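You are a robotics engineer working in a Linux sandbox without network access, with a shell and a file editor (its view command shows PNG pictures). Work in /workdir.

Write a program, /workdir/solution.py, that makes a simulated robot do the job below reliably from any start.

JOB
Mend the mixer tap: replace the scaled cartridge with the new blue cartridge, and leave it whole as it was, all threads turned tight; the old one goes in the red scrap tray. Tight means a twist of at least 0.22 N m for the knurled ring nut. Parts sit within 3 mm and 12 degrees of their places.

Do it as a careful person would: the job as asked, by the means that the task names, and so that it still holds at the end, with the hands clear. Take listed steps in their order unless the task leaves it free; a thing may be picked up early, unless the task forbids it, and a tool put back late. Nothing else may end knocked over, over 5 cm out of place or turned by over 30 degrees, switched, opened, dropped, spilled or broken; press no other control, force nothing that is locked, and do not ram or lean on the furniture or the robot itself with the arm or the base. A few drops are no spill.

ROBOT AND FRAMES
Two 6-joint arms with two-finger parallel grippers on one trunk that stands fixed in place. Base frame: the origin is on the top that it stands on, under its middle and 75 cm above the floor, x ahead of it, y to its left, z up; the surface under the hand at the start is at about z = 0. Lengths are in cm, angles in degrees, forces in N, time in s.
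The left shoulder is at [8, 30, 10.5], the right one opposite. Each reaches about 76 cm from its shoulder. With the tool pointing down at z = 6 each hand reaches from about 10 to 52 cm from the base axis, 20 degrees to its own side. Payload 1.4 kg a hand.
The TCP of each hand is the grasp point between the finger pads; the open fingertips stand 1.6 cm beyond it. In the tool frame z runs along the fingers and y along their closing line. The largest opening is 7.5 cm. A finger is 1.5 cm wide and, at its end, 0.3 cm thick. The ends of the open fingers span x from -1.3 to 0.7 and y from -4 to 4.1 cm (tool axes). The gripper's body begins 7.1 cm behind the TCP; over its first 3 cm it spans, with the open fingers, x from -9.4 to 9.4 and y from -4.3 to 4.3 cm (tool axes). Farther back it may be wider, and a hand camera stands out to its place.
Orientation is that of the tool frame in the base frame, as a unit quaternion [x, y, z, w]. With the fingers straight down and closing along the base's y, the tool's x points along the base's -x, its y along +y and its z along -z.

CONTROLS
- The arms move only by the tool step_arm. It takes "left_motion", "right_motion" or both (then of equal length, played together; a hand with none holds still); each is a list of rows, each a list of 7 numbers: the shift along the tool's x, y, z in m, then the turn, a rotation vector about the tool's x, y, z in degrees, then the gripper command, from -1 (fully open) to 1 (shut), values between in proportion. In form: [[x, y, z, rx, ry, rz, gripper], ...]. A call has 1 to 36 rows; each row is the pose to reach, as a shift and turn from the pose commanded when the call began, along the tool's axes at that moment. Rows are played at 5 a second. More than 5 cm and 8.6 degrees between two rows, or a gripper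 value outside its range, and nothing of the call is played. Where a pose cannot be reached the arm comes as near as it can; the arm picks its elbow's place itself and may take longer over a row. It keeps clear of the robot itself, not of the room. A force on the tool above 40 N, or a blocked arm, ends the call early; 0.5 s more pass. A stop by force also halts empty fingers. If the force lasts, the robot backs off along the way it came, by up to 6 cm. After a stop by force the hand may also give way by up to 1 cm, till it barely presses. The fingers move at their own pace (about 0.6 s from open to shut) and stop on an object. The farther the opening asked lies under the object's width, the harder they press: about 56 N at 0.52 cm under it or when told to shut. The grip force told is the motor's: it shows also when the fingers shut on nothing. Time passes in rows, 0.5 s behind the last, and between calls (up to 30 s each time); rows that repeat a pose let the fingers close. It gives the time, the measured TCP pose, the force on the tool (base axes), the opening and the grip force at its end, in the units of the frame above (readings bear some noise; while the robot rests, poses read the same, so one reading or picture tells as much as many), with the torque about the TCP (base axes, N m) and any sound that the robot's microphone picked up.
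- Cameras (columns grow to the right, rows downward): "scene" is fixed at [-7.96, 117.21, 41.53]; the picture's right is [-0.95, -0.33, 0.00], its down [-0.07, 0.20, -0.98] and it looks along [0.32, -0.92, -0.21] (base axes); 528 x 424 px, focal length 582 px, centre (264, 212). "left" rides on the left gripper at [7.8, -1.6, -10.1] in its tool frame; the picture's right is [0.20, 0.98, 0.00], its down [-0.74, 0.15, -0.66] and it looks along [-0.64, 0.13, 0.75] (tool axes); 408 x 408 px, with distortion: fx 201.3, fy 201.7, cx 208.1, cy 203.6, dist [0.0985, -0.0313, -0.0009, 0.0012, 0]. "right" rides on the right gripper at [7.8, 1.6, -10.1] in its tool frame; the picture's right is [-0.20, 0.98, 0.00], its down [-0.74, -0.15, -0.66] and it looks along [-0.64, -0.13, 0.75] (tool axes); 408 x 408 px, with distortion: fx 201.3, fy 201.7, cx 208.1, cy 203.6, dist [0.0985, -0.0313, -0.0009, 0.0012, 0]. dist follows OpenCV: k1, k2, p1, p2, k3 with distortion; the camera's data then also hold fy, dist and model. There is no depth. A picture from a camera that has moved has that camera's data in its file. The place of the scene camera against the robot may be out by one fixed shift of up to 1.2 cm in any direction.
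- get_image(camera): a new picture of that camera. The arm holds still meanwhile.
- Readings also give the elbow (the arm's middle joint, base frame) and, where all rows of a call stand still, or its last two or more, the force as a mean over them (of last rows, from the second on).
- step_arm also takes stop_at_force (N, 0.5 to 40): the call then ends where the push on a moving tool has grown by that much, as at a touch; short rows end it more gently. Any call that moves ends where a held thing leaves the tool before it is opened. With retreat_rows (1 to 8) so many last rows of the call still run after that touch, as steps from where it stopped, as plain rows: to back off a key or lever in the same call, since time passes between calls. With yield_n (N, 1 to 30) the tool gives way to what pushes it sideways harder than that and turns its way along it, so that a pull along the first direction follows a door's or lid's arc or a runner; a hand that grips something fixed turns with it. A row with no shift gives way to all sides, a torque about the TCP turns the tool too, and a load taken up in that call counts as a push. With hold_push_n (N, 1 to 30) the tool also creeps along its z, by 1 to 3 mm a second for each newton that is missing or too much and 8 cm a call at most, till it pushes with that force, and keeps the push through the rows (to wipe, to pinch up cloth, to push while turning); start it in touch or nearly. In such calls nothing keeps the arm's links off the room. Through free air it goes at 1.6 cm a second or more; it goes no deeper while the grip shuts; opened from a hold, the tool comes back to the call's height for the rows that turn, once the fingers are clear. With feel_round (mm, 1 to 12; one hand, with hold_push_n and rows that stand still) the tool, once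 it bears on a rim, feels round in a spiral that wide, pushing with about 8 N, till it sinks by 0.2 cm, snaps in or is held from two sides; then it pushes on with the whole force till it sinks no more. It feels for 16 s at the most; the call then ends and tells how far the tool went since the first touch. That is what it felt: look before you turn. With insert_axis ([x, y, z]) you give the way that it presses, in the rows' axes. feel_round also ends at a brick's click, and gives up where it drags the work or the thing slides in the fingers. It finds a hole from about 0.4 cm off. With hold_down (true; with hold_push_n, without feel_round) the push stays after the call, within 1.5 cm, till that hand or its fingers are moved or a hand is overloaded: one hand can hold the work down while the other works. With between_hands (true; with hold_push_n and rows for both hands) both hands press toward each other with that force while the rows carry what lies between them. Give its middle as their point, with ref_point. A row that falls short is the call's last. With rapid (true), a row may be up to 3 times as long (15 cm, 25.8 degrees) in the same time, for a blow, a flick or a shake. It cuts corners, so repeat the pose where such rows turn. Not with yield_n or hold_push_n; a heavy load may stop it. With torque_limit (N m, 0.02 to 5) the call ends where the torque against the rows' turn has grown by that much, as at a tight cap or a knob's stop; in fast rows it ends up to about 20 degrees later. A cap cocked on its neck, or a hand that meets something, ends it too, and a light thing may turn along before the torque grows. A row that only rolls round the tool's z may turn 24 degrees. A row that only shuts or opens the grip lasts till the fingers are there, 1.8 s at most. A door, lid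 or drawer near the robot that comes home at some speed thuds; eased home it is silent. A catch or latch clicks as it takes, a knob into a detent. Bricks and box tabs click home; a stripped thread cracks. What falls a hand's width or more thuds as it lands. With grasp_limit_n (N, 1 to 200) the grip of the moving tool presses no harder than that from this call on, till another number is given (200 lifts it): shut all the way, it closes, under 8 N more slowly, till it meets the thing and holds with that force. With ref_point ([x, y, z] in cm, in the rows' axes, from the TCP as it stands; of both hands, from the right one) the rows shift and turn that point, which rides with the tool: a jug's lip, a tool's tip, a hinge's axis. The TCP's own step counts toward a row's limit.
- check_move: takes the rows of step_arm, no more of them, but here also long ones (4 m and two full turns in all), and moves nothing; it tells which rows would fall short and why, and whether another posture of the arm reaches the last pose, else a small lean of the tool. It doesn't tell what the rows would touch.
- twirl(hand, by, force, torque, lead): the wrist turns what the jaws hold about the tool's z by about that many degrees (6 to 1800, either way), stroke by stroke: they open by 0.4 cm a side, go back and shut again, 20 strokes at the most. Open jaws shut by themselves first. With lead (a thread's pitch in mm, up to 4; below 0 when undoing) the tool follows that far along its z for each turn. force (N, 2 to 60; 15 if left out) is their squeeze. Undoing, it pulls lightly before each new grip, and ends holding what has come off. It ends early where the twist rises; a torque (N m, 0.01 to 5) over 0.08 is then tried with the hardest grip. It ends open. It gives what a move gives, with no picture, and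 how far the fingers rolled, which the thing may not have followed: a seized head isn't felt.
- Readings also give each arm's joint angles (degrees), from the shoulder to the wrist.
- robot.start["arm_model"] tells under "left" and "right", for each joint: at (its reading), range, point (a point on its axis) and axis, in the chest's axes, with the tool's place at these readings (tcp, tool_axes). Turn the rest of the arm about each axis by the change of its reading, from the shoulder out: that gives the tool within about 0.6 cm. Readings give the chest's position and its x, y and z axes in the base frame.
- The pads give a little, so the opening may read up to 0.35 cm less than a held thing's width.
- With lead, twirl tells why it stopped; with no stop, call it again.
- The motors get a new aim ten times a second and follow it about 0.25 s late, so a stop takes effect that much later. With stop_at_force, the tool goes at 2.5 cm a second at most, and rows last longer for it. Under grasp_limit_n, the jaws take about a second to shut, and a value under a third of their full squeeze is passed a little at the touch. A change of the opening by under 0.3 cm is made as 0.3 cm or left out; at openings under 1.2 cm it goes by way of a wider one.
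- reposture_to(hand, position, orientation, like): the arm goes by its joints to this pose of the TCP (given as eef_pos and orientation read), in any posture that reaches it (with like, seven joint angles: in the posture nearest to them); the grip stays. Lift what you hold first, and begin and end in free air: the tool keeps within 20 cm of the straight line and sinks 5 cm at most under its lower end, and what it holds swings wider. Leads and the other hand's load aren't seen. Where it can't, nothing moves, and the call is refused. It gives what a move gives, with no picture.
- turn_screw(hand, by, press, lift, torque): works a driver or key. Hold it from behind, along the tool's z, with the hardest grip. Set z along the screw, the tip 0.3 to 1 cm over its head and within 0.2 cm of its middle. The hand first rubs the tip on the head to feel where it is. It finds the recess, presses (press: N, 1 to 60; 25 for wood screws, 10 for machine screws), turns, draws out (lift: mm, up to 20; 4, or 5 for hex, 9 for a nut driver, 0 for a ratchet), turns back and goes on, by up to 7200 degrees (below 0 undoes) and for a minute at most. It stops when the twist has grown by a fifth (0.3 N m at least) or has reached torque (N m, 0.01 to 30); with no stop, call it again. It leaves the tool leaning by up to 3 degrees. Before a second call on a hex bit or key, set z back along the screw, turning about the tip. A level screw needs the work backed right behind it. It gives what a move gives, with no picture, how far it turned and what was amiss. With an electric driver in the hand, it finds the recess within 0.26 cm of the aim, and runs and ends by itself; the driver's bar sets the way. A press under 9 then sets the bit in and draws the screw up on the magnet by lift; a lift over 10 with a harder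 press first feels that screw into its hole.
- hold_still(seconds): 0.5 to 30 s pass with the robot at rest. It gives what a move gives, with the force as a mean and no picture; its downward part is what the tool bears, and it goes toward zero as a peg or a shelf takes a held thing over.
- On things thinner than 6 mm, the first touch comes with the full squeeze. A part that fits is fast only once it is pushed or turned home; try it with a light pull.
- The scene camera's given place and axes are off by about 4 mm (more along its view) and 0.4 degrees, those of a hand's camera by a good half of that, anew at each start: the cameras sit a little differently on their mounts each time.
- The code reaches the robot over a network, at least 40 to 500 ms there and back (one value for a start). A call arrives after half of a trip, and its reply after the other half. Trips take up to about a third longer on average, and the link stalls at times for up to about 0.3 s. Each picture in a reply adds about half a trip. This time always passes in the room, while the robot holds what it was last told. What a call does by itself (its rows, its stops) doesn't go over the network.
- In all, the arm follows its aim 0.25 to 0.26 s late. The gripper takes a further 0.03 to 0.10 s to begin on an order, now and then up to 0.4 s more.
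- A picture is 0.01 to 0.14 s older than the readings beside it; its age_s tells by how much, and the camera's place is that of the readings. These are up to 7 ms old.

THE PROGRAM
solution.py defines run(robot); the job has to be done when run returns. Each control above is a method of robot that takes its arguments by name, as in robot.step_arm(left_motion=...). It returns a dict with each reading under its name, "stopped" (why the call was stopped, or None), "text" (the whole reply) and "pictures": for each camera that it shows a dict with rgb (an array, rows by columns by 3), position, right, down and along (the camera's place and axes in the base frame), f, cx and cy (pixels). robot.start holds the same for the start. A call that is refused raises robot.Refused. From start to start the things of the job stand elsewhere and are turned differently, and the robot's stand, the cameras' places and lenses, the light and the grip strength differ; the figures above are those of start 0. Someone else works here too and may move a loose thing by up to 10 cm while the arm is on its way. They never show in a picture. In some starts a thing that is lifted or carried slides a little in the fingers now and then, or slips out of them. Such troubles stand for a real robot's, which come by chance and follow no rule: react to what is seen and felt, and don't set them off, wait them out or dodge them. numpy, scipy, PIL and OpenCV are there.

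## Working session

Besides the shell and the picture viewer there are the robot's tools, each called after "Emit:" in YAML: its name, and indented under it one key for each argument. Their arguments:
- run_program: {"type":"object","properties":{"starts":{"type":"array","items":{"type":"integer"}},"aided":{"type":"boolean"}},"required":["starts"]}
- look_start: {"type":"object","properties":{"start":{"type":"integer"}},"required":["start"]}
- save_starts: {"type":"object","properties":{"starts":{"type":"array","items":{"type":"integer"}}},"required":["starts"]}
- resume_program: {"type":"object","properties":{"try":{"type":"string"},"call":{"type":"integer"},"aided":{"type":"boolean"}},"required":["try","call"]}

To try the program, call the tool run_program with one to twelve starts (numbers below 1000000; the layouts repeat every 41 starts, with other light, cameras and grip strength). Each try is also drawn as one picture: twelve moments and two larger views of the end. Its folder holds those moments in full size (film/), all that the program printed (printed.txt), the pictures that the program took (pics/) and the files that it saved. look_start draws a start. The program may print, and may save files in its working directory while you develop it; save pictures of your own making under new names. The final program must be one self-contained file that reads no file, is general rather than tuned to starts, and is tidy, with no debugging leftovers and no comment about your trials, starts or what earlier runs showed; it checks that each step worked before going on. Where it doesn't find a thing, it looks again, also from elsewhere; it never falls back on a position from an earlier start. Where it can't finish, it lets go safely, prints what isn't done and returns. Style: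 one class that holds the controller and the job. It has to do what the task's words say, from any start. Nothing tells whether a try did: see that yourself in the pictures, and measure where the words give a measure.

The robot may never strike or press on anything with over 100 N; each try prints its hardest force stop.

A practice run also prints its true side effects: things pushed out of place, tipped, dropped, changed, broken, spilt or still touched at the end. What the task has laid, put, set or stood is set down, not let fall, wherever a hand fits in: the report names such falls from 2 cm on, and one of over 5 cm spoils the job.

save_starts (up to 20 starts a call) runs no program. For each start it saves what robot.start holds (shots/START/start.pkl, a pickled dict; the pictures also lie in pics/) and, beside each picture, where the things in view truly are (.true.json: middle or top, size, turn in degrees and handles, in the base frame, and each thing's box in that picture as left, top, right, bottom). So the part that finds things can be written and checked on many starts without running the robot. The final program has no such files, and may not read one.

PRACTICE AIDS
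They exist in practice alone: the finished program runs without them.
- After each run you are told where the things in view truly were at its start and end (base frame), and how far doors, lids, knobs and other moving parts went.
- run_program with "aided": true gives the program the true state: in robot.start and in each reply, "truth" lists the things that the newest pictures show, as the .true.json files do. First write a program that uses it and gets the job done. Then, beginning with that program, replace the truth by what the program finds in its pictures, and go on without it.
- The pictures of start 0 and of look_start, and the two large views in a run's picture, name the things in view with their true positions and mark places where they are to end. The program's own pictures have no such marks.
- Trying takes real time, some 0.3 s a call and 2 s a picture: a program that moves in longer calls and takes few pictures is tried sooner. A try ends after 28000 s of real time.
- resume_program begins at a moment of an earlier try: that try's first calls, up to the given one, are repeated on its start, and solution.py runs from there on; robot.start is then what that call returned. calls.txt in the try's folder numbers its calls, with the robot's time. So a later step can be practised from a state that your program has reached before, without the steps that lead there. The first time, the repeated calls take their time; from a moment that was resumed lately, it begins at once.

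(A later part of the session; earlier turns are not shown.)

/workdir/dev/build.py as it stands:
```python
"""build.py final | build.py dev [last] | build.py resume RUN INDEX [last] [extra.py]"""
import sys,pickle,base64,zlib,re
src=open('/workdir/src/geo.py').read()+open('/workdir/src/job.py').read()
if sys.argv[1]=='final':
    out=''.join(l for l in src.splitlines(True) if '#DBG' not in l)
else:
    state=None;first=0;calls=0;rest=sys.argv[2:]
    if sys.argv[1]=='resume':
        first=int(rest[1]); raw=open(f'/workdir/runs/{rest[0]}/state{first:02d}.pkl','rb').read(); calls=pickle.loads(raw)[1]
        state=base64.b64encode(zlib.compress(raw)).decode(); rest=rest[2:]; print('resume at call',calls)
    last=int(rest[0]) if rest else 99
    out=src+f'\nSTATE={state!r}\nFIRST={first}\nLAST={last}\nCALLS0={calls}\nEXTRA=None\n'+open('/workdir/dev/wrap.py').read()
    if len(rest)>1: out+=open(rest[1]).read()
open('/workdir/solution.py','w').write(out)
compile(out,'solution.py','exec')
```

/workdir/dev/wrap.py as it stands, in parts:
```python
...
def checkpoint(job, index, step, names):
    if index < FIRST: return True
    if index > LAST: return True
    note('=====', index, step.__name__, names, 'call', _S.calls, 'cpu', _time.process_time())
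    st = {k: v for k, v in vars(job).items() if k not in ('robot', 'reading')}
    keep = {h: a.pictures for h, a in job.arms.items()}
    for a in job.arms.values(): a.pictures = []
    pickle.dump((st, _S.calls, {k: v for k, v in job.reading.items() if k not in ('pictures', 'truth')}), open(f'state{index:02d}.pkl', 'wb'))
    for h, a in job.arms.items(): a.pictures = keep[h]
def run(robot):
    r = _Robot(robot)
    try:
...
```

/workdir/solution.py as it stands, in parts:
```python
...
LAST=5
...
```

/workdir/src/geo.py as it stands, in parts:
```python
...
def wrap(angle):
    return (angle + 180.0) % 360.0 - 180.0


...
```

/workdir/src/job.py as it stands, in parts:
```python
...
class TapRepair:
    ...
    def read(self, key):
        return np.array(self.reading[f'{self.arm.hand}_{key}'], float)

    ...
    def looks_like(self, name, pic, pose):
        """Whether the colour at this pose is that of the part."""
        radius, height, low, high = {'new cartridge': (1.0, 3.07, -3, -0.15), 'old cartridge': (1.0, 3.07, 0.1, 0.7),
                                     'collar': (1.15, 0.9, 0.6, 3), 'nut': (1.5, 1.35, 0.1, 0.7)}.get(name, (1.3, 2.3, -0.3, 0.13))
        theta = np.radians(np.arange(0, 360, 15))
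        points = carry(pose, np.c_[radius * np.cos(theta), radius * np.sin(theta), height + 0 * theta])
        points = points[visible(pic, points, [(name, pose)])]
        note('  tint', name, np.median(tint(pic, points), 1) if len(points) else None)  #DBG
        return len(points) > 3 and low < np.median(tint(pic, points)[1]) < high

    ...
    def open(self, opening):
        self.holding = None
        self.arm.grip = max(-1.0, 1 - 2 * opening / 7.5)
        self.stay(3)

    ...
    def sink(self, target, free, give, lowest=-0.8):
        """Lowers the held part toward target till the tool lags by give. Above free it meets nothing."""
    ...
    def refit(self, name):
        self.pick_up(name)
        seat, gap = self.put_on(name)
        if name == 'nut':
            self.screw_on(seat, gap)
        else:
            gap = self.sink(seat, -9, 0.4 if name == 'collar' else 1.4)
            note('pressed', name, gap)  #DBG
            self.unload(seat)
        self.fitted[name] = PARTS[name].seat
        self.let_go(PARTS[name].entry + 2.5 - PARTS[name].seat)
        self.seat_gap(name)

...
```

```bash
cd /workdir && sed -n '/===== 2/,/===== 4/p' runs/010_start0/log.txt | grep -v '\[fit' | cut -c1-200 | grep -v '^    #' ; sed -n '/===== 4/,$p' runs/010_start0/log.txt | cut -c1-190 | grep -v 'truth'| head -150
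```

```text
===== 2 remove ['collar'] call 46 cpu 5.71
GRASP collar [-0.09 -0.05  1.72  0.    0.   30.  ]
      truth scale.cart [31.8, 15.7, 10.1] y-64 t0
track plate [ 0.01 -0.05  0.18  0.21  0.1   0.38] support 0.84 462
track plate [-0.    0.03  0.22  0.23  0.06  0.19] support 0.83 419
      truth colla.ring [32.1, 15.7, 15.6] y-64 t1
held collar [-0.07  0.    0.02 -0.03  0.41 -0.01] support 0.83 88
track plate [ 0.05 -0.06  0.15  0.07  0.1  -0.14] support 0.84 348
      truth colla.ring [28.5, 45.5, 18.3] y4 t4
track board [-0.02  0.03  0.19 -0.06  0.09  0.07] support 0.87 166
spot new cartridge [35.61 39.41  1.06] -100.63 moved [-0.04  0.05 -0.04] support 0.87 176
  tint new cartridge [-1.13 -0.58]
spot for collar 6.15 [21.82 40.62  1.1 ]
      truth colla.ring [22.9, 40.8, 3.0] y2 t1
held collar [-0.01  0.01  0.01 -0.   -0.09 -0.03] support 0.89 88
  sink 0.66 0.63 [-0.09  0.05  0.63  0.4   0.26 -0.18]
  sink 0.36 0.28 [ 0.04 -0.    0.28 -0.31  0.23  0.08]
  sink 0.06 0.18 [ 0.05  0.04  0.18 -0.29  0.12  0.09]
  sink -0.24 0.11 [ 0.04  0.03  0.11 -0.31  0.23  0.08]
      truth colla.ring [23.2, 40.6, 1.6] y3 t0
spot collar [21.86 40.69  1.17] 3.80 moved [0.01 0.06 0.07] support 0.96 118
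  tint collar [1.5  1.34]
===== 3 remove ['dome'] call 69 cpu 6.47
GRASP dome [-0.09 -0.05  1.85  0.    0.   30.  ]
track plate [-0.04  0.02  0.21  0.22  0.08  0.14] support 0.82 379
track plate [ 0.1  -0.08  0.2   0.17  0.06 -0.12] support 0.73 347
      truth ring.nut [32.0, 15.8, 9.5] y-64 t0; dome.cove [32.2, 15.7, 16.1] y-64 t1
held dome [ 0.06 -0.   -0.04 -0.06 -0.19  0.  ] support 0.81 106
track plate [-0.07 -0.07  0.16  0.01  0.15 -0.08] support 0.90 255
      truth dome.cove [28.5, 45.5, 18.8] y4 t4
track board [ 0.05  0.02  0.18 -0.06  0.1  -0.02] support 0.77 168
spot new cartridge [35.62 39.39  1.06] -100.55 moved [ 0.03  0.01 -0.04] support 0.87 176
  tint new cartridge [-1.1  -0.55]
spot for dome 5.76 [29.56 54.38  1.1 ]
      truth dome.cove [30.6, 54.5, 3.5] y15 t1
held dome [ 0.    0.01 -0.02 -0.28 -0.18 -0.02] support 0.75 106
  sink 0.67 0.74 [-0.09  0.03  0.74 -0.06  0.08  0.16]
  sink 0.37 0.46 [-0.17 -0.04  0.46 -0.18  0.18  0.05]
  sink 0.07 0.31 [-0.19 -0.1   0.31  0.05  0.21 -0.1 ]
  sink -0.23 0.18 [-0.2  -0.1   0.18  0.17  0.22 -0.21]
      truth dome.cove [31.1, 54.3, 2.2] y4 t0
spot dome [29.9  54.49  1.11] 15.70 moved [0.53 0.14 0.01] support 0.68 135
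  tint dome [-0.   -0.17]
===== 4 remove ['nut'] call 93 cpu 7.15
===== 4 remove ['nut'] call 93 cpu 7.15
    #94 t188.6 n36 l [30.75 15.58 14.23] err [-0.39  0.    0.05] [0.4 1.3 0.5] F [4.6, -2.4, 0.8] T [-0.04, 0.06, 0.03] w 6.14 0.20  
    #95 t189.6 n1 l [30.75 15.58 14.23] err [-0.25 -0.13  0.02] [-0.   0.8  0.5] F [4.1, -3.0, 1.6] T [-0.04, 0.06, 0.01] w 6.14 0.00  
track plate [ 0.08 -0.07  0.29  0.31 -0.08 -0.19] support 0.90 405
      [fit035]
    #97 t192.0 n5 l [30.71 15.51 11.46] err [-0.24  0.01  0.01] [-0.1  0.8  0.7] F [4.1, -1.7, 1.4] T [0.01, 0.04, 0.05] w 6.14 0.10  
    #98 t193.2 n2 l [30.71 15.51 10.86] err [-0.21  0.02 -0.02] [-0.2  0.   0.1] F [2.6, -2.2, 0.7] T [-0.03, 0.08, 0.05] w 6.14 0.20  
    #99 t194.5 n2 l [30.71 15.51 10.86] err [-0.04  0.01 -0.07] [-0.3 -0.   0.1] F [-3.3, 2.3, -1.1] T [-0.03, 0.08, 0.03] w 6.14 0.00  
track plate [-0.02 -0.01  0.26  0.29 -0.02  0.18] support 0.87 381
      [fit036]
    #101 t198.2 n7 l [30.71 15.51 10.86] err [-0.08 -0.03 -0.05] [ 0.   0.1 -0.3] F [0.5, -0.1, -0.3] T [-0.02, 0.08, 0.03] w 3.89 25.90  
    #102 t199.5 n2 l [30.74 15.53 10.83] err [-0.04  0.02 -0.02] [ 0.3  0.5 -1.2] F [-5.8, 3.1, 0.0] T [-0.21, -0.25, -0.21] w 3.89 26.20  
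    #103 t200.7 n2 l [30.74 15.53 10.83] err [-0.06 -0.01 -0.01] [ 0.2  0.4 -2.2] F [-2.9, 4.0, -0.1] T [0.08, 0.33, -0.2] w 3.89 26.30  
    #104 t201.9 n2 l [30.74 15.54 10.83] err [-0.02  0.03 -0.01] [ 0.1  0.5 -1.4] F [-5.3, 3.7, -0.2] T [0.01, -0.01, -0.12] w 3.89 26.20  
    #105 t203.2 n2 l [30.74 15.54 10.83] err [-0.05 -0.    0.01] [ 0.3  0.3 -1.8] F [-2.7, 3.5, 0.8] T [0.05, 0.31, -0.16] w 3.89 25.90  
    #106 t204.5 n2 l [30.73 15.54 10.83] err [-0.04  0.   -0.  ] [ 0.   0.4 -1.7] F [-1.4, 1.2, 0.2] T [0.05, 0.31, -0.14] w 3.89 26.20  
    #107 t205.7 n2 l [30.73 15.54 10.83] err [-0.03  0.03 -0.  ] [-0.1  0.3 -1.8] F [-3.9, 2.4, 0.5] T [0.11, 0.26, -0.11] w 3.89 25.60  
    #108 t206.9 n2 l [30.73 15.54 10.83] err [-0.04  0.03  0.  ] [ 0.2  0.3 -1.3] F [2.9, -2.8, 4.2] T [0.09, 0.31, -0.09] w 3.89 25.60  
    #109 t208.2 n2 l [30.73 15.54 10.83] err [ 0.01  0.03 -0.03] [ 0.1  0.4 -0.7] F [-6.7, 1.7, 0.2] T [0.02, -0.13, -0.08] w 3.89 26.20  
    #110 t213.2 n21 l [30.64 15.36 10.98] err [ 0.2   0.12 -0.12] [ 0.5 -0.3 -1.6] F [4.2, -1.0, 1.3] T [-0.25, -0.27, -0.08] w 3.85 26.00  
    #111 t214.4 n2 l [30.64 15.36 11.33] err [ 0.2   0.15 -0.42] [ 0.5 -0.4 -1.3] F [-3.7, -0.7, -9.3] T [-0.16, -0.2, -0.1] w 3.85 25.70  
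  pull 0.35 0.05 [-3.7 -0.7 -9.3]
    #112 t215.7 n2 l [30.64 15.36 11.58] err [ 0.22  0.13 -0.64] [ 0.7 -0.1 -1. ] F [-7.7, 0.0, -19.1] T [-0.15, -0.11, -0.06] w 3.85 25.90  
  pull 0.60 0.07 [ -7.7   0.  -19.1]
    #113 t216.9 n2 l [30.64 15.36 10.98] err [ 0.25  0.1  -0.15] [ 0.6 -0.3 -0.9] F [5.4, -3.2, 2.0] T [0.12, 0.23, -0.09] w 3.85 25.60  
    #114 t218.8 n4 l [30.64 15.36 10.98] err [ 0.11  0.12 -0.19] [ 0.7 -0.1 -0.8] F [4.6, -2.2, 0.6] T [0.05, 0.06, -0.03] w 5.66 0.10  
    #115 t224.2 n23 l [30.75 15.53 11.  ] err [ 0.25  0.11 -0.04] [ 0.5 -0.3  0.4] F [5.2, -2.3, 1.5] T [0.08, 0.0, 0.06] w 5.66 0.00  
track plate [ 0.05 -0.16  0.3   0.28 -0.17 -0.16] support 0.88 387
      [fit037]
    #117 t226.0 n2 l [30.67 15.43 10.94] err [0.27 0.1  0.04] [ 0.6 -0.4  0.1] F [2.9, -1.1, 0.3] T [0.02, 0.01, 0.02] w 5.66 0.00  
    #118 t227.3 n2 l [30.67 15.43 10.94] err [ 0.08  0.08 -0.01] [ 0.6 -0.2 -0.1] F [3.9, -3.4, 1.3] T [0.05, 0.02, 0.01] w 5.66 0.10  
    #119 t228.5 n2 l [30.67 15.43 10.94] err [ 0.05 -0.04  0.03] [ 0.  -0.3 -0.3] F [-0.5, 1.7, -1.5] T [0.05, -0.03, 0.01] w 5.66 0.10  
    #120 t231.6 n7 l [30.67 15.43 10.94] err [-0.08 -0.02  0.02] [-0.2 -0.  -0.3] F [2.3, -0.6, 1.3] T [0.0, 0.03, 0.03] w 3.92 26.70  
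    #121 t237.1 n23 l [30.57 15.26 11.09] err [ 0.26  0.14 -0.08] [ 0.1 -0.9 -2. ] F [4.1, -1.4, -0.5] T [-0.23, -0.23, -0.12] w 3.92 26.70  
    #122 t238.3 n2 l [30.57 15.26 11.44] err [ 0.23  0.14 -0.39] [ 0.3 -0.7 -1.2] F [-7.3, 2.8, -14.4] T [-0.11, -0.15, -0.06] w 3.92 27.00  
  pull 0.35 0.04 [ -7.3   2.8 -14.4]
    #123 t239.6 n2 l [30.57 15.26 11.69] err [ 0.22  0.17 -0.57] [ 0.6 -0.7 -1. ] F [-6.7, 2.4, -19.3] T [-0.15, -0.08, -0.07] w 3.92 27.00  
  pull 0.60 0.11 [ -6.7   2.4 -19.3]
    #124 t240.8 n2 l [30.57 15.26 11.09] err [ 0.29  0.2  -0.06] [ 0.5 -0.8 -0.9] F [5.9, -2.0, 1.3] T [0.2, 0.25, -0.04] w 3.92 26.10  
    #125 t242.7 n4 l [30.57 15.26 11.09] err [ 0.21  0.01 -0.04] [-0.3 -0.4 -0.7] F [4.7, -1.3, 1.2] T [0.07, -0.03, -0.03] w 5.70 0.00  
    #126 t248.1 n23 l [30.67 15.43 11.11] err [ 0.07 -0.08  0.  ] [-0.4  0.2  0.5] F [1.1, -0.3, -0.6] T [0.04, 0.04, 0.01] w 5.70 0.20  
track plate [-0.03 -0.06  0.28  0.22 -0.12  0.03] support 0.85 384
      [fit038]
    #128 t249.9 n2 l [30.66 15.43 10.99] err [ 0.06 -0.09  0.09] [-0.3  0.1  0.2] F [2.8, -1.5, 0.6] T [0.02, -0.02, 0.02] w 5.70 0.00  
    #129 t251.2 n2 l [30.66 15.43 10.99] err [-0.07  0.01 -0.07] [-0.3  0.2  0.1] F [2.7, -2.0, 0.3] T [0.02, 0.03, 0.04] w 5.70 0.10  
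    #130 t254.2 n7 l [30.66 15.43 10.99] err [-0.09 -0.02 -0.09] [-0.4  0.  -0.2] F [-1.0, 0.2, -0.1] T [-0.06, -0.31, 0.06] w 3.89 26.60  
    #131 t259.7 n23 l [30.56 15.25 11.14] err [ 0.27  0.17 -0.18] [ 0.3 -1.1 -1.8] F [4.1, -1.0, 0.0] T [-0.2, -0.36, -0.11] w 3.85 26.90  
    #132 t261.0 n2 l [30.56 15.25 11.49] err [ 0.26  0.22 -0.48] [ 0.5 -1.1 -1.5] F [-2.2, 0.7, -8.7] T [-0.28, -0.36, -0.04] w 3.85 26.50  
  pull 0.35 0.05 [-2.2  0.7 -8.7]
    #133 t262.3 n2 l [30.56 15.25 11.74] err [ 0.25  0.21 -0.71] [ 0.6 -0.9 -1.3] F [-6.4, 3.0, -19.5] T [-0.21, -0.25, -0.02] w 3.85 26.80  
  pull 0.60 0.07 [ -6.4   3.  -19.5]
    #134 t263.5 n2 l [30.56 15.25 11.14] err [ 0.3   0.24 -0.21] [ 0.4 -1.2 -0.8] F [7.5, -3.9, 1.2] T [0.33, 0.37, -0.08] w 3.85 25.80  
    #135 t265.3 n4 l [30.56 15.25 11.14] err [ 0.16  0.1  -0.17] [ 0.  -0.6 -0.8] F [2.3, -1.5, 0.4] T [0.04, -0.05, 0.03] w 5.66 0.00  
    #136 t270.8 n23 l [30.66 15.43 11.16] err [ 0.07  0.04 -0.03] [-0.2 -0.   0.1] F [1.7, -0.9, 1.2] T [0.03, 0.0, 0.04] w 5.66 0.10  
track plate [-0.   -0.04  0.29  0.2  -0.14 -0.03] support 0.86 383
      [fit039]
    #138 t274.4 n7 l [30.66 15.43 11.16] err [-0.03  0.05 -0.08] [-0.  -0.1 -0.3] F [4.9, -1.4, 0.5] T [-0.05, 0.1, 0.02] w 3.89 26.90  
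    #139 t279.8 n23 l [30.57 15.24 11.22] err [ 0.17  0.13 -0.13] [ 0.1 -0.7 -1.6] F [5.5, -0.3, -0.3] T [-0.12, -0.03, -0.08] w 3.89 26.90  
    #140 t281.0 n2 l [30.57 15.24 11.57] err [ 0.17  0.15 -0.44] [ 0.2 -0.5 -1.2] F [-6.3, 2.6, -14.6] T [-0.13, -0.16, -0.08] w 3.89 26.40  
  pull 0.35 0.04 [ -6.3   2.6 -14.6]
    #141 t282.2 n2 l [30.57 15.24 11.82] err [ 0.16  0.16 -0.63] [ 0.4 -0.6 -1.1] F [-6.3, 1.8, -20.3] T [-0.15, -0.08, -0.07] w 3.89 26.60  
  pull 0.60 0.10 [ -6.3   1.8 -20.3]
    #142 t283.5 n2 l [30.57 15.24 11.22] err [ 0.2   0.11 -0.1 ] [ 0.5 -0.7 -1.1] F [5.5, -2.1, -0.3] T [0.0, -0.01, -0.04] w 3.89 26.90  
    #143 t285.3 n4 l [30.57 15.24 11.22] err [ 0.13  0.02 -0.01] [ 0.1 -0.8 -1. ] F [4.8, -1.8, 0.5] T [0.04, -0.09, -0.03] w 5.70 0.10  
    #144 t290.8 n23 l [30.67 15.41 11.24] err [ 0.09 -0.02 -0.01] [-0.2 -0.   0.3] F [3.4, -2.4, 0.7] T [0.07, -0.02, 0.02] w 5.70 0.00  
track plate [-0.03 -0.02  0.27  0.2  -0.18  0.01] support 0.86 385
      [fit040]
    #146 t292.6 n2 l [30.68 15.42 11.12] err [ 0.08  0.04 -0.02] [-0.1  0.1 -0.1] F [3.2, -3.2, 1.4] T [0.06, 0.04, 0.03] w 5.70 0.00  
    #147 t295.9 n7 l [30.68 15.42 11.12] err [ 0.    0.18 -0.06] [-0.2  0.2 -0.1] F [-2.8, 1.7, -0.1] T [-0.02, -0.07, 0.03] w 3.89 26.10  
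    #148 t301.3 n23 l [30.58 15.25 11.27] err [ 0.19  0.12 -0.19] [ 0.1 -0.7 -1.8] F [3.9, 0.0, 0.0] T [-0.29, -0.25, -0.07] w 3.89 26.70  
    #149 t302.5 n2 l [30.58 15.25 11.62] err [ 0.17  0.15 -0.47] [ 0.2 -0.7 -1.2] F [-1.8, -0.1, -10.0] T [-0.12, -0.24, -0.06] w 3.89 26.40  
  pull 0.35 0.08 [ -1.8  -0.1 -10. ]
    #150 t303.8 n2 l [30.58 15.25 11.87] err [ 0.14  0.12 -0.68] [ 0.3 -0.5 -1.1] F [-3.7, 1.3, -14.5] T [-0.13, -0.14, -0.08] w 3.89 26.70  
  pull 0.60 0.11 [ -3.7   1.3 -14.5]
    #151 t305.0 n2 l [30.58 15.25 11.27] err [ 0.19  0.11 -0.14] [ 0.3 -0.8 -0.8] F [7.4, -2.0, -0.1] T [0.17, 0.26, -0.07] w 3.89 26.40  
    #152 t306.8 n4 l [30.58 15.25 11.27] err [ 0.14  0.01 -0.15] [ 0.  -0.8 -1. ] F [4.4, -1.1, 1.3] T [0.05, -0.08, 0.0] w 5.70 0.10  
    #153 t312.3 n23 l [30.68 15.42 11.29] err [ 0.11 -0.03 -0.06] [-0.4  0.   0.1] F [2.7, -2.3, 0.4] T [0.06, 0.0, 0.05] w 5.70 0.10  
track plate [-0.06 -0.05  0.29  0.22 -0.15 -0.01] support 0.87 390
      [fit041]
    #155 t314.1 n2 l [30.66 15.44 11.21] err [ 0.1  -0.05 -0.02] [-0.1  0.1 -0.3] F [4.8, -3.5, 1.6] T [0.05, 0.0, 0.03] w 5.70 0.00  
    #156 t315.4 n2 l [30.66 15.44 11.21] err [-0.08  0.08 -0.11] [-0.2  0.  -0.3] F [3.8, -3.0, 1.3] T [0.03, 0.07, 0.0] w 5.70 0.10  
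    #157 t316.6 n2 l [30.66 15.44 11.21] err [ 0.06 -0.16 -0.01] [-0.4 -0.2 -0.4] F [-3.0, 3.8, -2.0] T [-0.04, -0.01, -0.02] w 5.70 0.10  
    #158 t317.8 n2 l [30.66 15.44 11.21] err [ 0.09 -0.16  0.11] [-0.4 -0.2 -0.3] F [1.0, -0.6, 0.9] T [-0.06, 0.0, -0.07] w 5.70 0.00  
    #159 t319.1 n2 l [30.66 15.44 11.21] err [-0.04  0.01 -0.04] [-0.2 -0.1 -0.3] F [-0.4, 1.1, -1.0] T [-0.01, -0.04, -0.06] w 5.70 0.00  
    #160 t322.1 n7 l [30.66 15.44 11.21] err [-0.08  0.02 -0.04] [-0.   0.1 -0.1] F [-1.3, 0.3, 0.3] T [0.01, 0.09, 0.0] w 3.89 27.30  
    #161 t327.5 n23 l [30.55 15.27 11.36] err [ 0.26  0.21 -0.15] [ 0.6 -0.7 -0.6] F [5.7, -2.3, 0.5] T [-0.02, -0.06, -0.1] w 3.89 27.30  
    #162 t328.8 n2 l [30.55 15.27 11.71] err [ 0.23  0.19 -0.46] [ 0.7 -0.7 -0.5] F [-4.8, 1.6, -13.6] T [-0.18, -0.15, -0.04] w 3.89 27.60  
  pull 0.35 0.04 [ -4.8   1.6 -13.6]
    #163 t330.1 n2 l [30.55 15.27 11.96] err [ 0.24  0.25 -0.66] [ 1.  -0.7 -0.2] F [-6.0, 1.0, -18.0] T [-0.09, -0.09, -0.1] w 3.89 27.00  
  pull 0.60 0.09 [ -6.   1. -18.]
    #164 t331.4 n2 l [30.55 15.27 11.36] err [ 0.29  0.23 -0.15] [ 0.8 -0.7 -0.1] F [6.0, -3.5, 1.8] T [0.22, 0.09, -0.05] w 3.89 27.60  
    #165 t333.2 n4 l [30.55 15.27 11.36] err [ 0.11  0.17 -0.15] [ 0.4 -0.3  0. ] F [5.4, -1.9, 0.4] T [0.03, -0.08, -0.05] w 5.70 0.10  
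    #166 t338.7 n23 l [30.65 15.44 11.38] err [-0.1   0.26  0.01] [0.7 0.4 0.9] F [4.0, -3.1, 1.7] T [0.04, 0.0, 0.05] w 5.70 0.20  
track plate [ 0.   -0.04  0.29  0.26 -0.13 -0.03] support 0.88 400
      [fit042]
    #168 t340.5 n2 l [30.67 15.41 11.28] err [-0.14  0.24  0.08] [0.6 0.4 0.7] F [3.4, -2.0, 2.4] T [0.03, 0.01, 0.03] w 5.70 0.10  
    #169 t341.8 n2 l [30.67 15.41 11.28] err [-0.02  0.15 -0.09] [ 0.2 -0.1  0.2] F [2.3, -1.7, -0.6] T [0.04, 0.03, 0.07] w 5.70 0.10  
    #170 t343.1 n2 l [30.67 15.41 11.28] err [ 0.04 -0.01  0.01] [-0.  -0.4  0.1] F [-1.9, 0.9, -1.3] T [0.02, -0.03, 0.04] w 5.70 0.10  
    #171 t346.1 n7 l [30.67 15.41 11.28] err [-0.04  0.    0.02] [-0.1 -0.   0.2] F [0.5, -0.1, 0.4] T [-0.03, -0.01, 0.08] w 3.85 26.60  
    #172 t351.6 n23 l [30.56 15.24 11.42] err [ 0.22  0.11 -0.15] [ 0.4 -0.9 -1.1] F [4.8, 0.0, 1.1] T [-0.08, 0.01, -0.04] w 3.85 26.50  
    #173 t352.8 n2 l [30.56 15.24 11.77] err [ 0.19  0.1  -0.28] [ 0.3 -0.9 -0.7] F [1.4, 0.4, -3.8] T [-0.02, -0.04, -0.04] w 3.85 26.60  
  pull 0.35 0.22 [ 1.4  0.4 -3.8]
    #174 t354.0 n2 l [30.56 15.24 12.02] err [ 0.24  0.06 -0.19] [ 0.2 -0.9 -0.7] F [-0.4, 1.6, -3.1] T [0.01, -0.08, -0.02] w 3.85 26.10  
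  pull 0.60 0.56 [-0.4  1.6 -3.1]
    #175 t355.3 n2 l [30.56 15.24 12.27] err [ 0.19  0.04 -0.29] [ 0.3 -0.9 -0.7] F [1.0, 0.7, -2.8] T [-0.05, -0.02, -0.08] w 3.85 26.40  
  pull 0.85 0.71 [ 1.   0.7 -2.8]
    #176 t356.5 n2 l [30.56 15.24 12.52] err [ 0.16  0.05 -0.28] [ 0.3 -0.9 -0.7] F [1.0, 1.0, -3.8] T [-0.03, -0.04, -0.05] w 3.85 26.20  
  pull 1.10 0.97 [ 1.   1.  -3.8]
    #177 t358.2 n4 l [30.77 15.35 13.09] err [ 0.16 -0.07 -0.06] [-0.2 -0.4 -0. ] F [-3.3, 2.0, -3.2] T [-0.03, -0.07, 0.05] w 3.85 26.10  
    #178 t361.0 n10 l [30.75 15.35 17.07] err [ 0.16 -0.18  0.  ] [-0.2 -0.4 -0.4] F [-4.3, 2.4, -3.4] T [0.02, -0.04, 0.0] w 3.85 26.10  
held nut [-0.09 -0.09  0.07  0.1   0.21 -0.31] support 0.81 100
      [fit043]
track plate [-0.08  0.18  0.05 -0.22  0.17  0.47] support 0.90 307
      [fit044]
    #180 t365.8 n17 l [27.17 44.99 20.  ] err [ 0.02  0.3  -0.06] [0.3 0.3 0.7] F [-3.7, -1.8, -4.1] T [0.07, -0.01, 0.05] w 3.85 26.50  
track board [ 0.04  0.    0.14 -0.07  0.06 -0.09] support 0.82 166
      [fit045]
spot new cartridge [35.56 39.36  1.05] -100.19 moved [ 0.04 -0.05 -0.05] support 0.85 177
      [fit046]
  tint new cartridge [-1.17 -0.6 ]
spot for nut 5.63 [39.37 52.45  1.1 ]
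    #182 t371.2 n20 l [39.41 52.45  4.49] err [-0.13  0.07 -0.08] [-0.   0.7  0.3] F [5.4, 4.5, 0.8] T [0.0, 0.08, 0.02] w 3.85 26.70  
held nut [-0.01 -0.01  0.01  0.06  0.12 -0.02] support 0.83 100
      [fit047]
    #184 t373.0 n2 l [39.39 52.45  3.9 ] err [-0.16  0.08 -0.09] [-0.1  0.8  0.3] F [6.7, 5.2, 0.2] T [0.04, 0.08, 0.05] w 3.85 26.60  
    #185 t374.3 n2 l [39.39 52.45  3.9 ] err [-0.17 -0.04 -0.11] [-0.2  0.4  0.1] F [6.6, 5.6, 0.0] T [-0.02, 0.07, 0.07] w 3.85 25.60  
    #186 t375.5 n2 l [39.39 52.45  3.9 ] err [ 0.01  0.04 -0.09] [0.1 0.  0.1] F [-0.2, -0.6, -3.0] T [0.03, 0.03, 0.01] w 3.85 26.70  
    #187 t376.8 n2 l [39.39 52.45  3.52] err [-0.    0.01  0.07] [0.1 0.  0.1] F [6.1, 4.3, 1.0] T [0.0, 0.05, 0.05] w 3.85 26.50  
  sink 0.61 0.68 [ 0.01  0.    0.68  0.02 -0.07  0.12]
    #188 t378.0 n2 l [39.39 52.45  3.22] err [-0.12 -0.01  0.05] [ 0.2 -0.2  0.1] F [6.8, 4.6, 1.9] T [0.04, 0.14, 0.06] w 3.85 26.30  
  sink 0.31 0.37 [-0.    0.12  0.37 -0.16 -0.25  0.12]
    #189 t379.2 n2 l [39.39 52.45  2.92] err [-0.13  0.    0.29] [ 0.2 -0.2  0.3] F [6.4, 4.1, 5.5] T [0.0, 0.17, 0.07] w 3.85 26.40  
  sink 0.01 0.31 [ 0.    0.12  0.31 -0.16 -0.25  0.26]
    #190 t380.5 n2 l [39.39 52.45  3.24] err [-0.13  0.01  0.01] [ 0.2 -0.2  0.3] F [-2.7, -1.4, -1.6] T [0.06, 0.03, 0.05] w 3.85 26.90  
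    #191 t382.1 n4 l [39.39 52.45  3.24] err [0.06 0.07 0.15] [ 0.2 -0.7  0.2] F [-5.4, -4.7, -0.9] T [0.06, 0.05, 0.04] w 5.25 0.10  
    #192 t384.4 n7 l [39.45 52.52  6.89] err [ 0.24  0.13 -0.18] [ 0.1 -0.4 -0.1] F [-1.2, -0.3, -2.8] T [0.09, 0.0, 0.03] w 5.25 0.10  
spot nut [39.39 52.73  1.  ] 87.00 moved [ 0.26 -0.12 -0.1 ] support 0.73 124
      [fit048]
  tint nut [1.25 0.22]
===== 5 scrap [] call 193 cpu 9.01
scrap costs {'right': np.float64(27.48158235731026), 'left': np.float64(3.5681022714935295)}
    #194 t395.3 n34 l [25.37  4.53 25.  ] err [-0.12  0.09 -0.05] [0.2 0.7 0.3] F [-2.3, 1.4, -3.8] T [0.0, 0.08, 0.04] w 7.47 0.00  
slab tray [ 30. -10.] -168.00 0.80
fits [0.94, 0.94, 0.94, 0.94] [29.35 -9.25  0.23] -165.99
      [fit049]
GRASP old cartridge [-0.09 -0.05  5.15  0.    0.   30.  ]
    #196 t399.4 n12 l [30.74 15.52 15.4 ] err [-0.14  0.04  0.08] [-0.3  0.6  0.5] F [5.3, -3.6, 2.5] T [0.03, 0.04, 0.0] w 3.81 0.00  
track plate [ 0.02 -0.    0.21  0.14  0.11 -0.17] support 0.88 421
      [fit050]
    #198 t401.8 n5 l [30.67 15.51 12.66] err [-0.21 -0.03 -0.02] [-0.3  0.9  0.5] F [3.9, -3.1, 1.6] T [-0.03, 0.08, 0.02] w 3.81 0.00  
```

View /workdir/runs/010_start0/film.png

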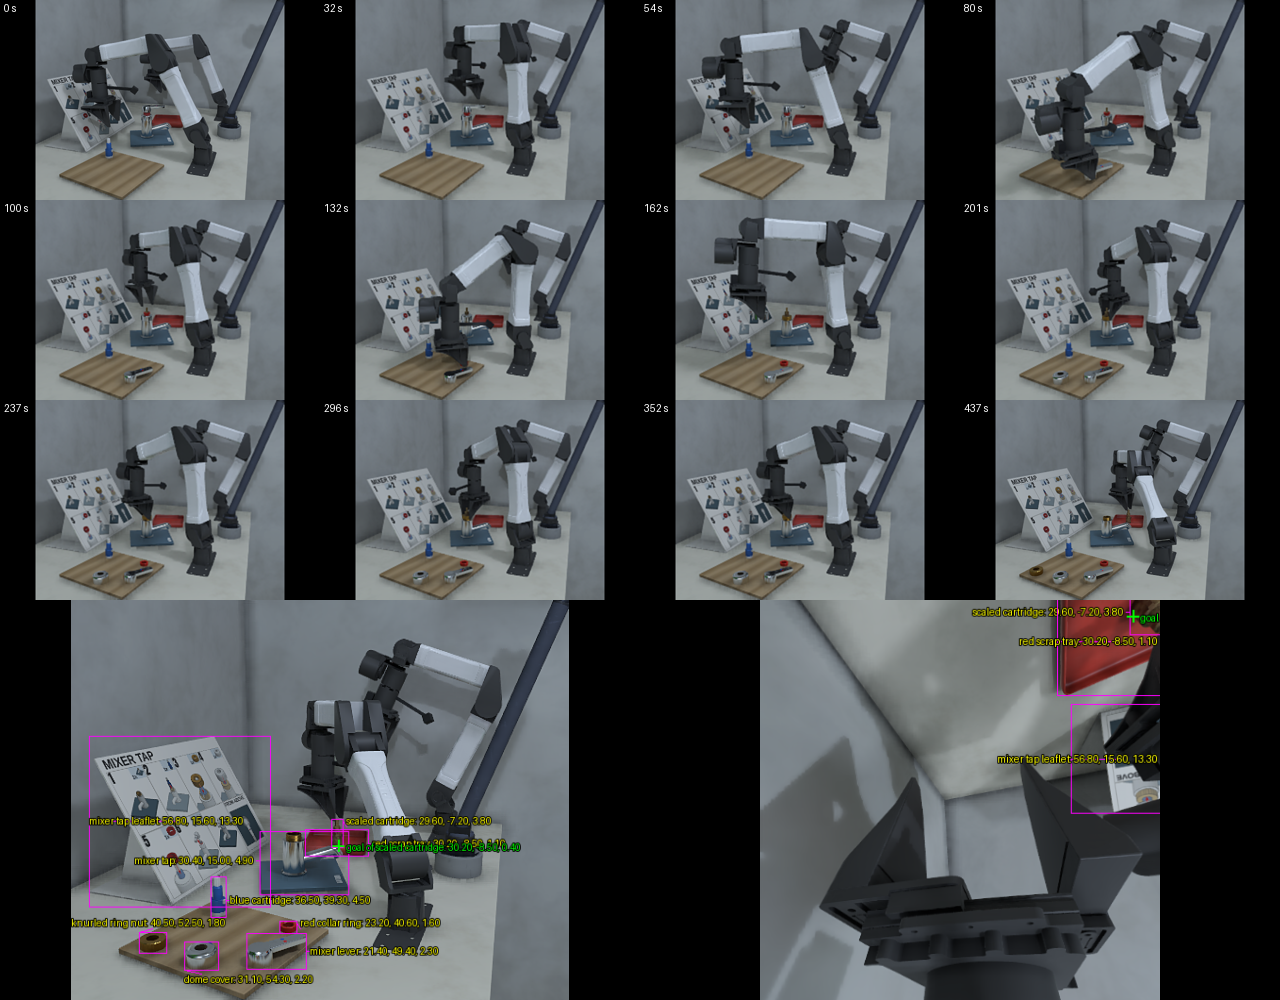

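```bash
cd /workdir && python3 - <<'E'
s=open('dev/wrap.py').read()
s=s.replace("    if index > LAST: return True\n","    if index > LAST + 1: return True\n")
s=s.replace("    for h, a in job.arms.items(): a.pictures = keep[h]\n","    for h, a in job.arms.items(): a.pictures = keep[h]\n    return index > LAST\n")
open('dev/wrap.py','w').write(s)
E
sed -n '/#198/,$p' runs/010_start0/log.txt | cut -c1-190; python3 dev/build.py resume 010_start0 5 6
```

```text
    #198 t401.8 n5 l [30.67 15.51 12.66] err [-0.21 -0.03 -0.02] [-0.3  0.9  0.5] F [3.9, -3.1, 1.6] T [-0.03, 0.08, 0.02] w 3.81 0.00  
    #199 t403.0 n2 l [30.67 15.51 12.06] err [-0.03 -0.05  0.06] [-0.1  0.1  0.3] F [4.5, -2.7, 1.7] T [-0.04, 0.08, 0.03] w 3.81 0.10  
track plate [ 0.1  -0.13  0.21  0.19  0.14 -0.21] support 0.89 391
      [fit051]
    #201 t406.6 n7 l [30.67 15.51 12.06] err [-0.1  -0.06 -0.02] [-0.3 -0.1  0.2] F [5.6, -4.1, 1.7] T [-0.05, 0.07, 0.01] w 1.55 42.30  
    #202 t410.6 n16 l [30.55 15.42 15.33] err [ 0.28 -0.1  -0.05] [-0.1 -0.6 -0. ] F [-0.4, 0.6, -1.4] T [-0.02, -0.05, 0.01] w 1.59 42.80  
    #203 t412.3 n4 l [30.55 15.42 16.53] err [ 0.21 -0.06  0.1 ] [-0.2 -0.8 -0.1] F [-4.1, 1.8, -3.5] T [-0.01, -0.02, 0.03] w 1.59 43.50  
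      truth scale.cart [32.0, 15.6, 14.7] y-65 t1
held old cartridge [ 0.01 -0.    0.03  0.06 -0.68  0.34] support 0.87 99
      [fit052]
track plate [-0.06  0.    0.18 -0.07  0.08  0.05] support 0.88 262
      [fit053]
    #205 t416.9 n12 l [22.47  2.57 25.  ] err [ 0.13  0.13 -0.13] [ 0.5 -0.1 -0.2] F [2.8, -1.3, -1.4] T [0.01, -0.07, -0.08] w 1.59 42.90  
      truth scale.cart [24.0, 2.5, 22.8] y-93 t17
slab tray [29.25 -9.25] -168.00 0.74
fits [0.78, 0.78, 0.78, 0.78] [29.52 -9.55 -0.07] -166.16
      [fit054]
    #207 t422.3 n18 l [28.09 -7.35  7.15] err [-0.17  0.17 -0.23] [ 0.3  0.8 -0.1] F [6.7, -8.4, 0.9] T [0.03, 0.04, -0.06] w 1.59 42.60  
      truth scale.cart [29.4, -6.7, 4.7] y-47 t2
held old cartridge [ 0.    0.01 -0.01  0.08  0.04 -0.27] support 0.79 99
      [fit055]
    #209 t424.0 n2 l [28.09 -7.36  6.54] err [-0.06  0.03 -0.15] [0.  0.7 0. ] F [6.3, -8.5, 0.6] T [0.03, 0.05, 0.0] w 1.59 43.20  
    #210 t425.3 n2 l [28.09 -7.36  6.54] err [ 0.01 -0.12  0.09] [-0.2  0.1 -0.2] F [-1.0, 2.3, -1.6] T [-0.08, 0.08, -0.01] w 1.59 43.70  
    #211 t426.6 n2 l [28.09 -7.36  6.54] err [-0.05  0.05 -0.07] [ 0.2  0.2 -0.1] F [7.2, -9.0, 1.9] T [-0.01, 0.04, -0.08] w 1.59 43.50  
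    #212 t427.8 n2 l [28.09 -7.36  6.17] err [-0.01  0.09 -0.07] [0.3 0.3 0. ] F [5.5, -8.0, 0.8] T [0.03, 0.05, -0.06] w 1.59 43.00  
  sink 0.63 0.56 [-0.11  0.06  0.56  0.03  0.43  0.02]
    #213 t429.1 n2 l [28.09 -7.36  5.87] err [0.01 0.1  0.15] [0.2 0.2 0. ] F [-3.0, 4.3, -2.5] T [0.0, 0.05, -0.03] w 1.59 43.10  
  sink 0.33 0.48 [-0.09  0.07  0.48  0.    0.27  0.02]
    #214 t430.4 n2 l [28.09 -7.36  5.57] err [-0.05  0.05  0.37] [-0.1 -0.   0. ] F [5.1, -6.4, 7.7] T [0.02, 0.0, -0.05] w 1.59 43.50  
  sink 0.03 0.40 [-0.07 -0.01  0.4  -0.04 -0.05  0.02]
    #215 t431.8 n3 l [28.09 -7.36  5.97] err [ 0.11 -0.12  0.25] [-0.6 -0.4  0. ] F [-4.2, 7.4, -2.3] T [-0.08, 0.05, -0.05] w 1.59 43.20  
    #216 t433.7 n4 l [28.09 -7.36  5.97] err [ 0.01  0.03 -0.06] [-0.2 -0.2  0. ] F [5.5, -8.0, 1.1] T [-0.02, 0.05, -0.02] w 3.00 0.00  
    #217 t435.9 n7 l [28.1  -7.33  9.42] err [ 0.07 -0.17 -0.03] [-0.4 -0.6 -0. ] F [-1.1, 2.8, -3.2] T [-0.05, 0.02, -0.05] w 3.00 0.10  
      truth scale.cart [29.6, -7.2, 3.8] y-48 t0
END call 218 cpu 13.74
resume at call 193
```

Emit:
resume_program:
  try: "010_start0"
  call: 193
  aided: true

```text
start 0: the program ran to its end; ended at 496 s after 65 calls; force stops 0; side effects: none; picture: runs/011_start0/film.png
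truly, at the start (base frame, cm): mixer tap middle [30.4, 15.0, 4.9], turned -64.0 degrees; blue cartridge middle [36.5, 39.3, 4.5], turned -102.0 degrees; red collar ring middle [32.0, 15.8, 11.2], turned -64.0 degrees; dome cover middle [32.0, 15.8, 9.6], turned -64.0 degrees; mixer lever middle [29.5, 14.6, 13.2], turned -64.0 degrees; red scrap tray top [30.2, -8.5, 0.4], turned -78.0 degrees; mixer tap leaflet middle [56.8, 15.6, 13.3], turned -91.0 degrees; spare parts board middle [31.1, 46.5, 0.6], turned -102.0 degrees; red scrap tray middle [30.2, -8.5, 1.1], turned -78.0 degrees
truly, at the end (base frame, cm): mixer tap middle [30.4, 15.0, 4.9], turned -64.0 degrees; blue cartridge middle [31.8, 15.7, 10.1], turned -66.0 degrees; red collar ring middle [23.2, 40.6, 1.6], turned 3.0 degrees; knurled ring nut middle [40.5, 52.5, 1.8], turned 5.0 degrees; dome cover middle [31.1, 54.3, 2.2], turned 4.0 degrees; mixer lever middle [21.4, 49.4, 2.3], turned -37.0 degrees; scaled cartridge middle [29.8, -7.1, 3.8], turned -47.0 degrees; red scrap tray top [30.2, -8.5, 0.4], turned -78.0 degrees; mixer tap leaflet middle [56.8, 15.6, 13.3], turned -91.0 degrees; red scrap tray middle [30.2, -8.5, 1.1], turned -78.0 degrees; spare parts board middle [31.1, 46.5, 0.6], turned -102.0 degrees
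```

```bash
cd /workdir; sed -n '/===== 6/,$p' runs/011_start0/log.txt | cut -c1-190
```

```text
===== 6 refit ['new cartridge'] call 221 cpu 4.56
GRASP new cartridge [-0.   -0.1   5.15  0.    0.   90.  ]
    #222 t447.0 n35 l [35.46 39.34  9.7 ] err [-0.25  0.11  0.05] [0.1 0.5 0.7] F [4.3, 0.5, 1.2] T [0.0, 0.05, 0.05] w 3.77 0.10  
      truth ring.nut [40.5, 52.5, 1.8] y5 t0
spot new cartridge [35.53 39.02  1.09] -101.06 moved [ 0.34  0.03 -0.01] support 0.80 176
      [fit008]
  tint new cartridge [-1.33 -0.74]
    #224 t449.4 n5 l [35.44 39.    6.84] err [-0.13 -0.01  0.19] [0.2 0.1 0.5] F [-0.8, 0.3, 1.1] T [-0.01, 0.0, 0.03] w 3.77 0.20  
    #225 t450.6 n2 l [35.44 39.01  6.24] err [-0.04  0.12  0.11] [ 0.  -0.   0.1] F [-0.5, 0.5, 2.1] T [0.07, 0.04, 0.05] w 3.77 0.20  
    #226 t451.8 n2 l [35.44 39.01  6.24] err [-0.    0.08  0.06] [ 0. -0. -0.] F [-1.0, -0.7, 1.9] T [0.03, 0.08, 0.04] w 3.77 0.10  
spot new cartridge [35.48 38.99  1.14] -101.22 moved [ 0.04 -0.04  0.04] support 0.82 174
      [fit009]
  tint new cartridge [-1.43 -0.82]
    #228 t455.2 n7 l [35.44 39.01  6.24] err [-0.08  0.03 -0.02] [ 0.1  0.1 -0.2] F [-4.1, -0.8, 0.7] T [0.03, -0.02, 0.01] w 1.59 44.50  
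    #229 t457.1 n5 l [35.35 39.03  8.22] err [ 0.09  0.   -0.42] [ 0.   0.1 -0.1] F [0.8, 0.2, -3.1] T [-0.02, 0.01, 0.03] w 1.59 44.80  
      truth blue.cart [36.7, 39.3, 6.1] y-102 t1
held new cartridge [-0.06  0.03 -0.    0.04  0.4  -0.28] support 0.84 127
      [fit010]
    #231 t463.2 n24 l [30.5  15.27 16.44] err [-0.04 -0.04  0.04] [-0.1  0.8 -0.3] F [6.1, -3.1, 2.6] T [-0.03, 0.09, -0.04] w 1.59 44.70  
      truth blue.cart [31.5, 15.6, 14.8] y-64 t1
held new cartridge [-0.02  0.01  0.01 -0.29  0.66 -0.9 ] support 0.80 129
      [fit011]
track plate [ 0.02  0.18  0.21 -0.08 -0.02  0.06] support 0.82 265
      [fit012]
    #233 t464.9 n2 l [30.62 15.35 15.6 ] err [-0.01 -0.07  0.1 ] [-0.2  0.6  0.6] F [4.6, -1.6, 2.3] T [-0.04, 0.07, 0.06] w 1.59 44.50  
    #234 t466.2 n2 l [30.62 15.35 15.6 ] err [ 0.05 -0.06  0.  ] [0.  0.  0.4] F [4.9, -2.3, 1.3] T [-0.05, 0.04, 0.01] w 1.59 44.70  
      truth blue.cart [31.8, 15.6, 13.9] y-64 t0
held new cartridge [-0.01  0.    0.01 -0.06  0.13 -0.29] support 0.81 129
      [fit013]
track plate [-0.    0.    0.23 -0.04 -0.07 -0.11] support 0.82 255
      [fit014]
aim [ 0.02  0.01 -0.01 -0.24  0.13  0.78]
    #236 t467.9 n2 l [30.6  15.34 15.3 ] err [0.03 0.02 0.04] [-0.   0.3  0.4] F [4.5, -1.9, 2.3] T [-0.02, 0.06, 0.06] w 1.59 44.10  
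  sink 3.27 3.32 [-0.02  0.01  3.32 -0.32  0.15  0.36]
    #237 t469.2 n2 l [30.6  15.34 15.  ] err [-0.02  0.06 -0.02] [0.1 0.  0.2] F [4.9, -2.6, 2.0] T [-0.03, 0.04, 0.04] w 1.59 44.50  
  sink 2.97 2.95 [-0.07  0.01  2.95  0.02  0.05  0.24]
    #238 t470.4 n2 l [30.6  15.34 14.7 ] err [-0.03  0.04  0.01] [0.1 0.  0.1] F [5.9, -1.0, 1.8] T [-0.03, 0.08, -0.01] w 1.59 45.10  
  sink 2.67 2.68 [-0.06 -0.01  2.68  0.02  0.06  0.13]
    #239 t471.6 n2 l [30.6  15.34 14.4 ] err [0.02 0.04 0.1 ] [-0.1 -0.4  0.1] F [5.3, -1.9, 4.5] T [0.04, 0.02, 0.05] w 1.59 45.00  
  sink 2.37 2.47 [-0.    0.06  2.47  0.28 -0.26  0.12]
    #240 t473.1 n2 l [30.6  15.34 14.1 ] err [ 0.02 -0.    0.12] [-0.3 -0.6  0.1] F [4.5, -1.7, 7.2] T [0.05, 0.08, 0.02] w 1.59 44.70  
  sink 2.07 2.20 [ 0.06  0.05  2.2   0.44 -0.54  0.12]
    #241 t474.3 n2 l [30.6  15.34 13.8 ] err [0.04 0.05 0.15] [-0.2 -0.5  0.1] F [2.1, -1.8, 7.1] T [0.07, 0.01, 0.05] w 1.59 44.70  
  sink 1.77 1.92 [ 0.01  0.08  1.92  0.36 -0.41  0.14]
    #242 t475.5 n2 l [30.6  15.34 13.5 ] err [0.01 0.03 0.16] [-0.2 -0.6  0.1] F [3.5, -1.7, 6.2] T [0.04, 0.04, 0.02] w 1.59 44.50  
  sink 1.47 1.64 [ 0.01  0.06  1.64  0.47 -0.43  0.12]
    #243 t476.7 n2 l [30.6  15.34 13.2 ] err [0.05 0.04 0.18] [-0.2 -0.5  0.3] F [3.2, -1.5, 5.6] T [0.09, 0.06, 0.05] w 1.59 45.00  
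  sink 1.17 1.35 [ 0.03  0.1   1.35  0.37 -0.4   0.26]
    #244 t477.9 n2 l [30.6  15.34 12.9 ] err [0.06 0.05 0.28] [-0.2 -0.5  0.3] F [2.6, -2.1, 6.1] T [0.04, 0.05, 0.03] w 1.59 44.90  
  sink 0.87 1.15 [ 0.02  0.11  1.15  0.36 -0.41  0.26]
    #245 t479.2 n2 l [30.6  15.34 12.6 ] err [0.02 0.02 0.08] [-0.3 -0.6  0.1] F [4.1, -1.3, 6.7] T [0.03, 0.04, 0.01] w 1.59 44.90  
  sink 0.57 0.66 [ 0.04  0.07  0.66  0.44 -0.54  0.12]
    #246 t480.6 n2 l [30.6  15.33 12.3 ] err [0.04 0.04 0.19] [-0.2 -0.6  0.1] F [2.5, -0.8, 6.4] T [0.02, 0.03, 0.03] w 1.59 44.70  
  sink 0.27 0.47 [ 0.02  0.1   0.47  0.47 -0.43  0.12]
    #247 t481.9 n2 l [30.6  15.33 12.  ] err [ 0.04 -0.01  0.15] [-0.3 -0.6  0. ] F [3.8, -1.7, 6.4] T [0.06, 0.08, 0.03] w 1.59 44.90  
  sink -0.03 0.13 [ 0.07  0.07  0.13  0.44 -0.54  0.01]
    #248 t483.1 n2 l [30.6  15.33 11.7 ] err [ 0.01 -0.03  0.14] [-0.3 -0.6  0. ] F [4.5, -0.9, 6.3] T [0.02, 0.08, 0.04] w 1.59 44.70  
  sink -0.33 -0.18 [ 0.08  0.04 -0.18  0.44 -0.54  0.01]
    #249 t484.3 n2 l [30.6  15.33 11.4 ] err [ 0.   -0.02  0.35] [-0.3 -0.8  0. ] F [-1.1, 2.7, 8.4] T [0.1, 0.11, 0.04] w 1.59 44.60  
  sink -0.63 -0.27 [ 0.07  0.04 -0.27  0.56 -0.57  0.01]
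landed new cartridge -0.27
      truth blue.cart [31.8, 15.7, 10.2] y-65 t2
held new cartridge [-0.    0.01  0.03 -0.09  0.3  -0.19] support 0.72 57
      [fit015]
track plate [ 0.09 -0.07  0.11 -0.11  0.07 -0.05] support 0.94 247
      [fit016]
  sits [-0.03  0.1  -0.16  0.34 -0.54  0.14]
    #251 t486.2 n2 l [30.6  15.33 11.45] err [-0.   -0.03  0.31] [-0.3 -0.4  0.2] F [1.4, 1.9, 9.2] T [0.07, 0.16, 0.03] w 1.59 44.60  
  sink -0.60 -0.29 [ 0.06  0.01 -0.29  0.26 -0.48  0.19]
    #252 t487.4 n2 l [30.6  15.32 11.15] err [-0.03 -0.03  0.53] [-0.5 -0.7  0.1] F [3.7, 1.3, 22.2] T [0.29, 0.34, 0.0] w 1.59 45.10  
  sink -0.90 -0.37 [ 0.08 -0.01 -0.37  0.41 -0.76  0.08]
    #253 t488.6 n2 l [30.6  15.32 10.85] err [-0.15  0.06  0.45] [-0.3 -0.1  0.1] F [3.5, 1.4, 28.1] T [0.38, 0.4, 0.02] w 1.59 45.00  
  sink -1.20 -0.76 [-0.1  -0.11 -0.76 -0.04 -0.28  0.09]
    #254 t489.9 n2 l [30.6  15.32 10.55] err [-0.18  0.06  0.58] [-0.3 -0.1  0.1] F [4.9, 2.0, 36.6] T [0.41, 0.57, 0.05] w 1.59 45.10  
  sink -1.50 -0.93 [-0.11 -0.13 -0.93 -0.04 -0.28  0.09]
pressed new cartridge -0.93
    #255 t491.3 n3 l [30.6  15.32 11.16] err [-0.08  0.02  0.24] [-0.2  0.2 -0. ] F [1.7, 3.4, 24.6] T [0.16, 0.19, 0.05] w 1.59 45.10  
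    #256 t493.1 n4 l [30.6  15.32 11.16] err [ 0.05 -0.22  0.17] [-0.6 -0.  -0.1] F [2.6, 2.2, 22.9] T [0.34, 0.39, 0.03] w 3.00 0.10  
    #257 t495.8 n9 l [30.64 15.11 16.83] err [ 0.46  0.01 -0.83] [ 0.5 -0.2 -0.3] F [-2.8, 1.3, -3.3] T [-0.03, -0.04, 0.06] w 3.00 0.10  
      truth blue.cart [31.8, 15.7, 10.1] y-66 t1
track plate [-0.05  0.12  0.03  0.02  0.28  0.03] support 0.89 428
      [fit017]
seat gap new cartridge [-0.01 -0.03  0.06  0.26  0.37  1.09] 0.89
      [fit018]
===== 7 refit ['nut'] call 258 cpu 5.39
END call 258 cpu 5.39
```

```bash
cd /workdir && python3 - <<'E'
s=open('src/job.py').read()
s=s.replace("'nut': (1.5, 1.35, 0.1, 0.7)}","'nut': (1.5, 1.35, 0.08, 0.7)}")
s=s.replace("gap = self.sink(seat, -9, 0.4 if name == 'collar' else 1.4)","gap = self.sink(seat, -9, 0.4 if name == 'collar' else 0.7)")
open('src/job.py','w').write(s)
E
tail -3 runs/011_start0/calls.txt | cut -c1-200; python3 dev/build.py resume 011_start0 7 7
```

```text
256 493.1 s step_arm
257 495.8 s step_arm
258 496.2 s get_image
resume at call 258
```

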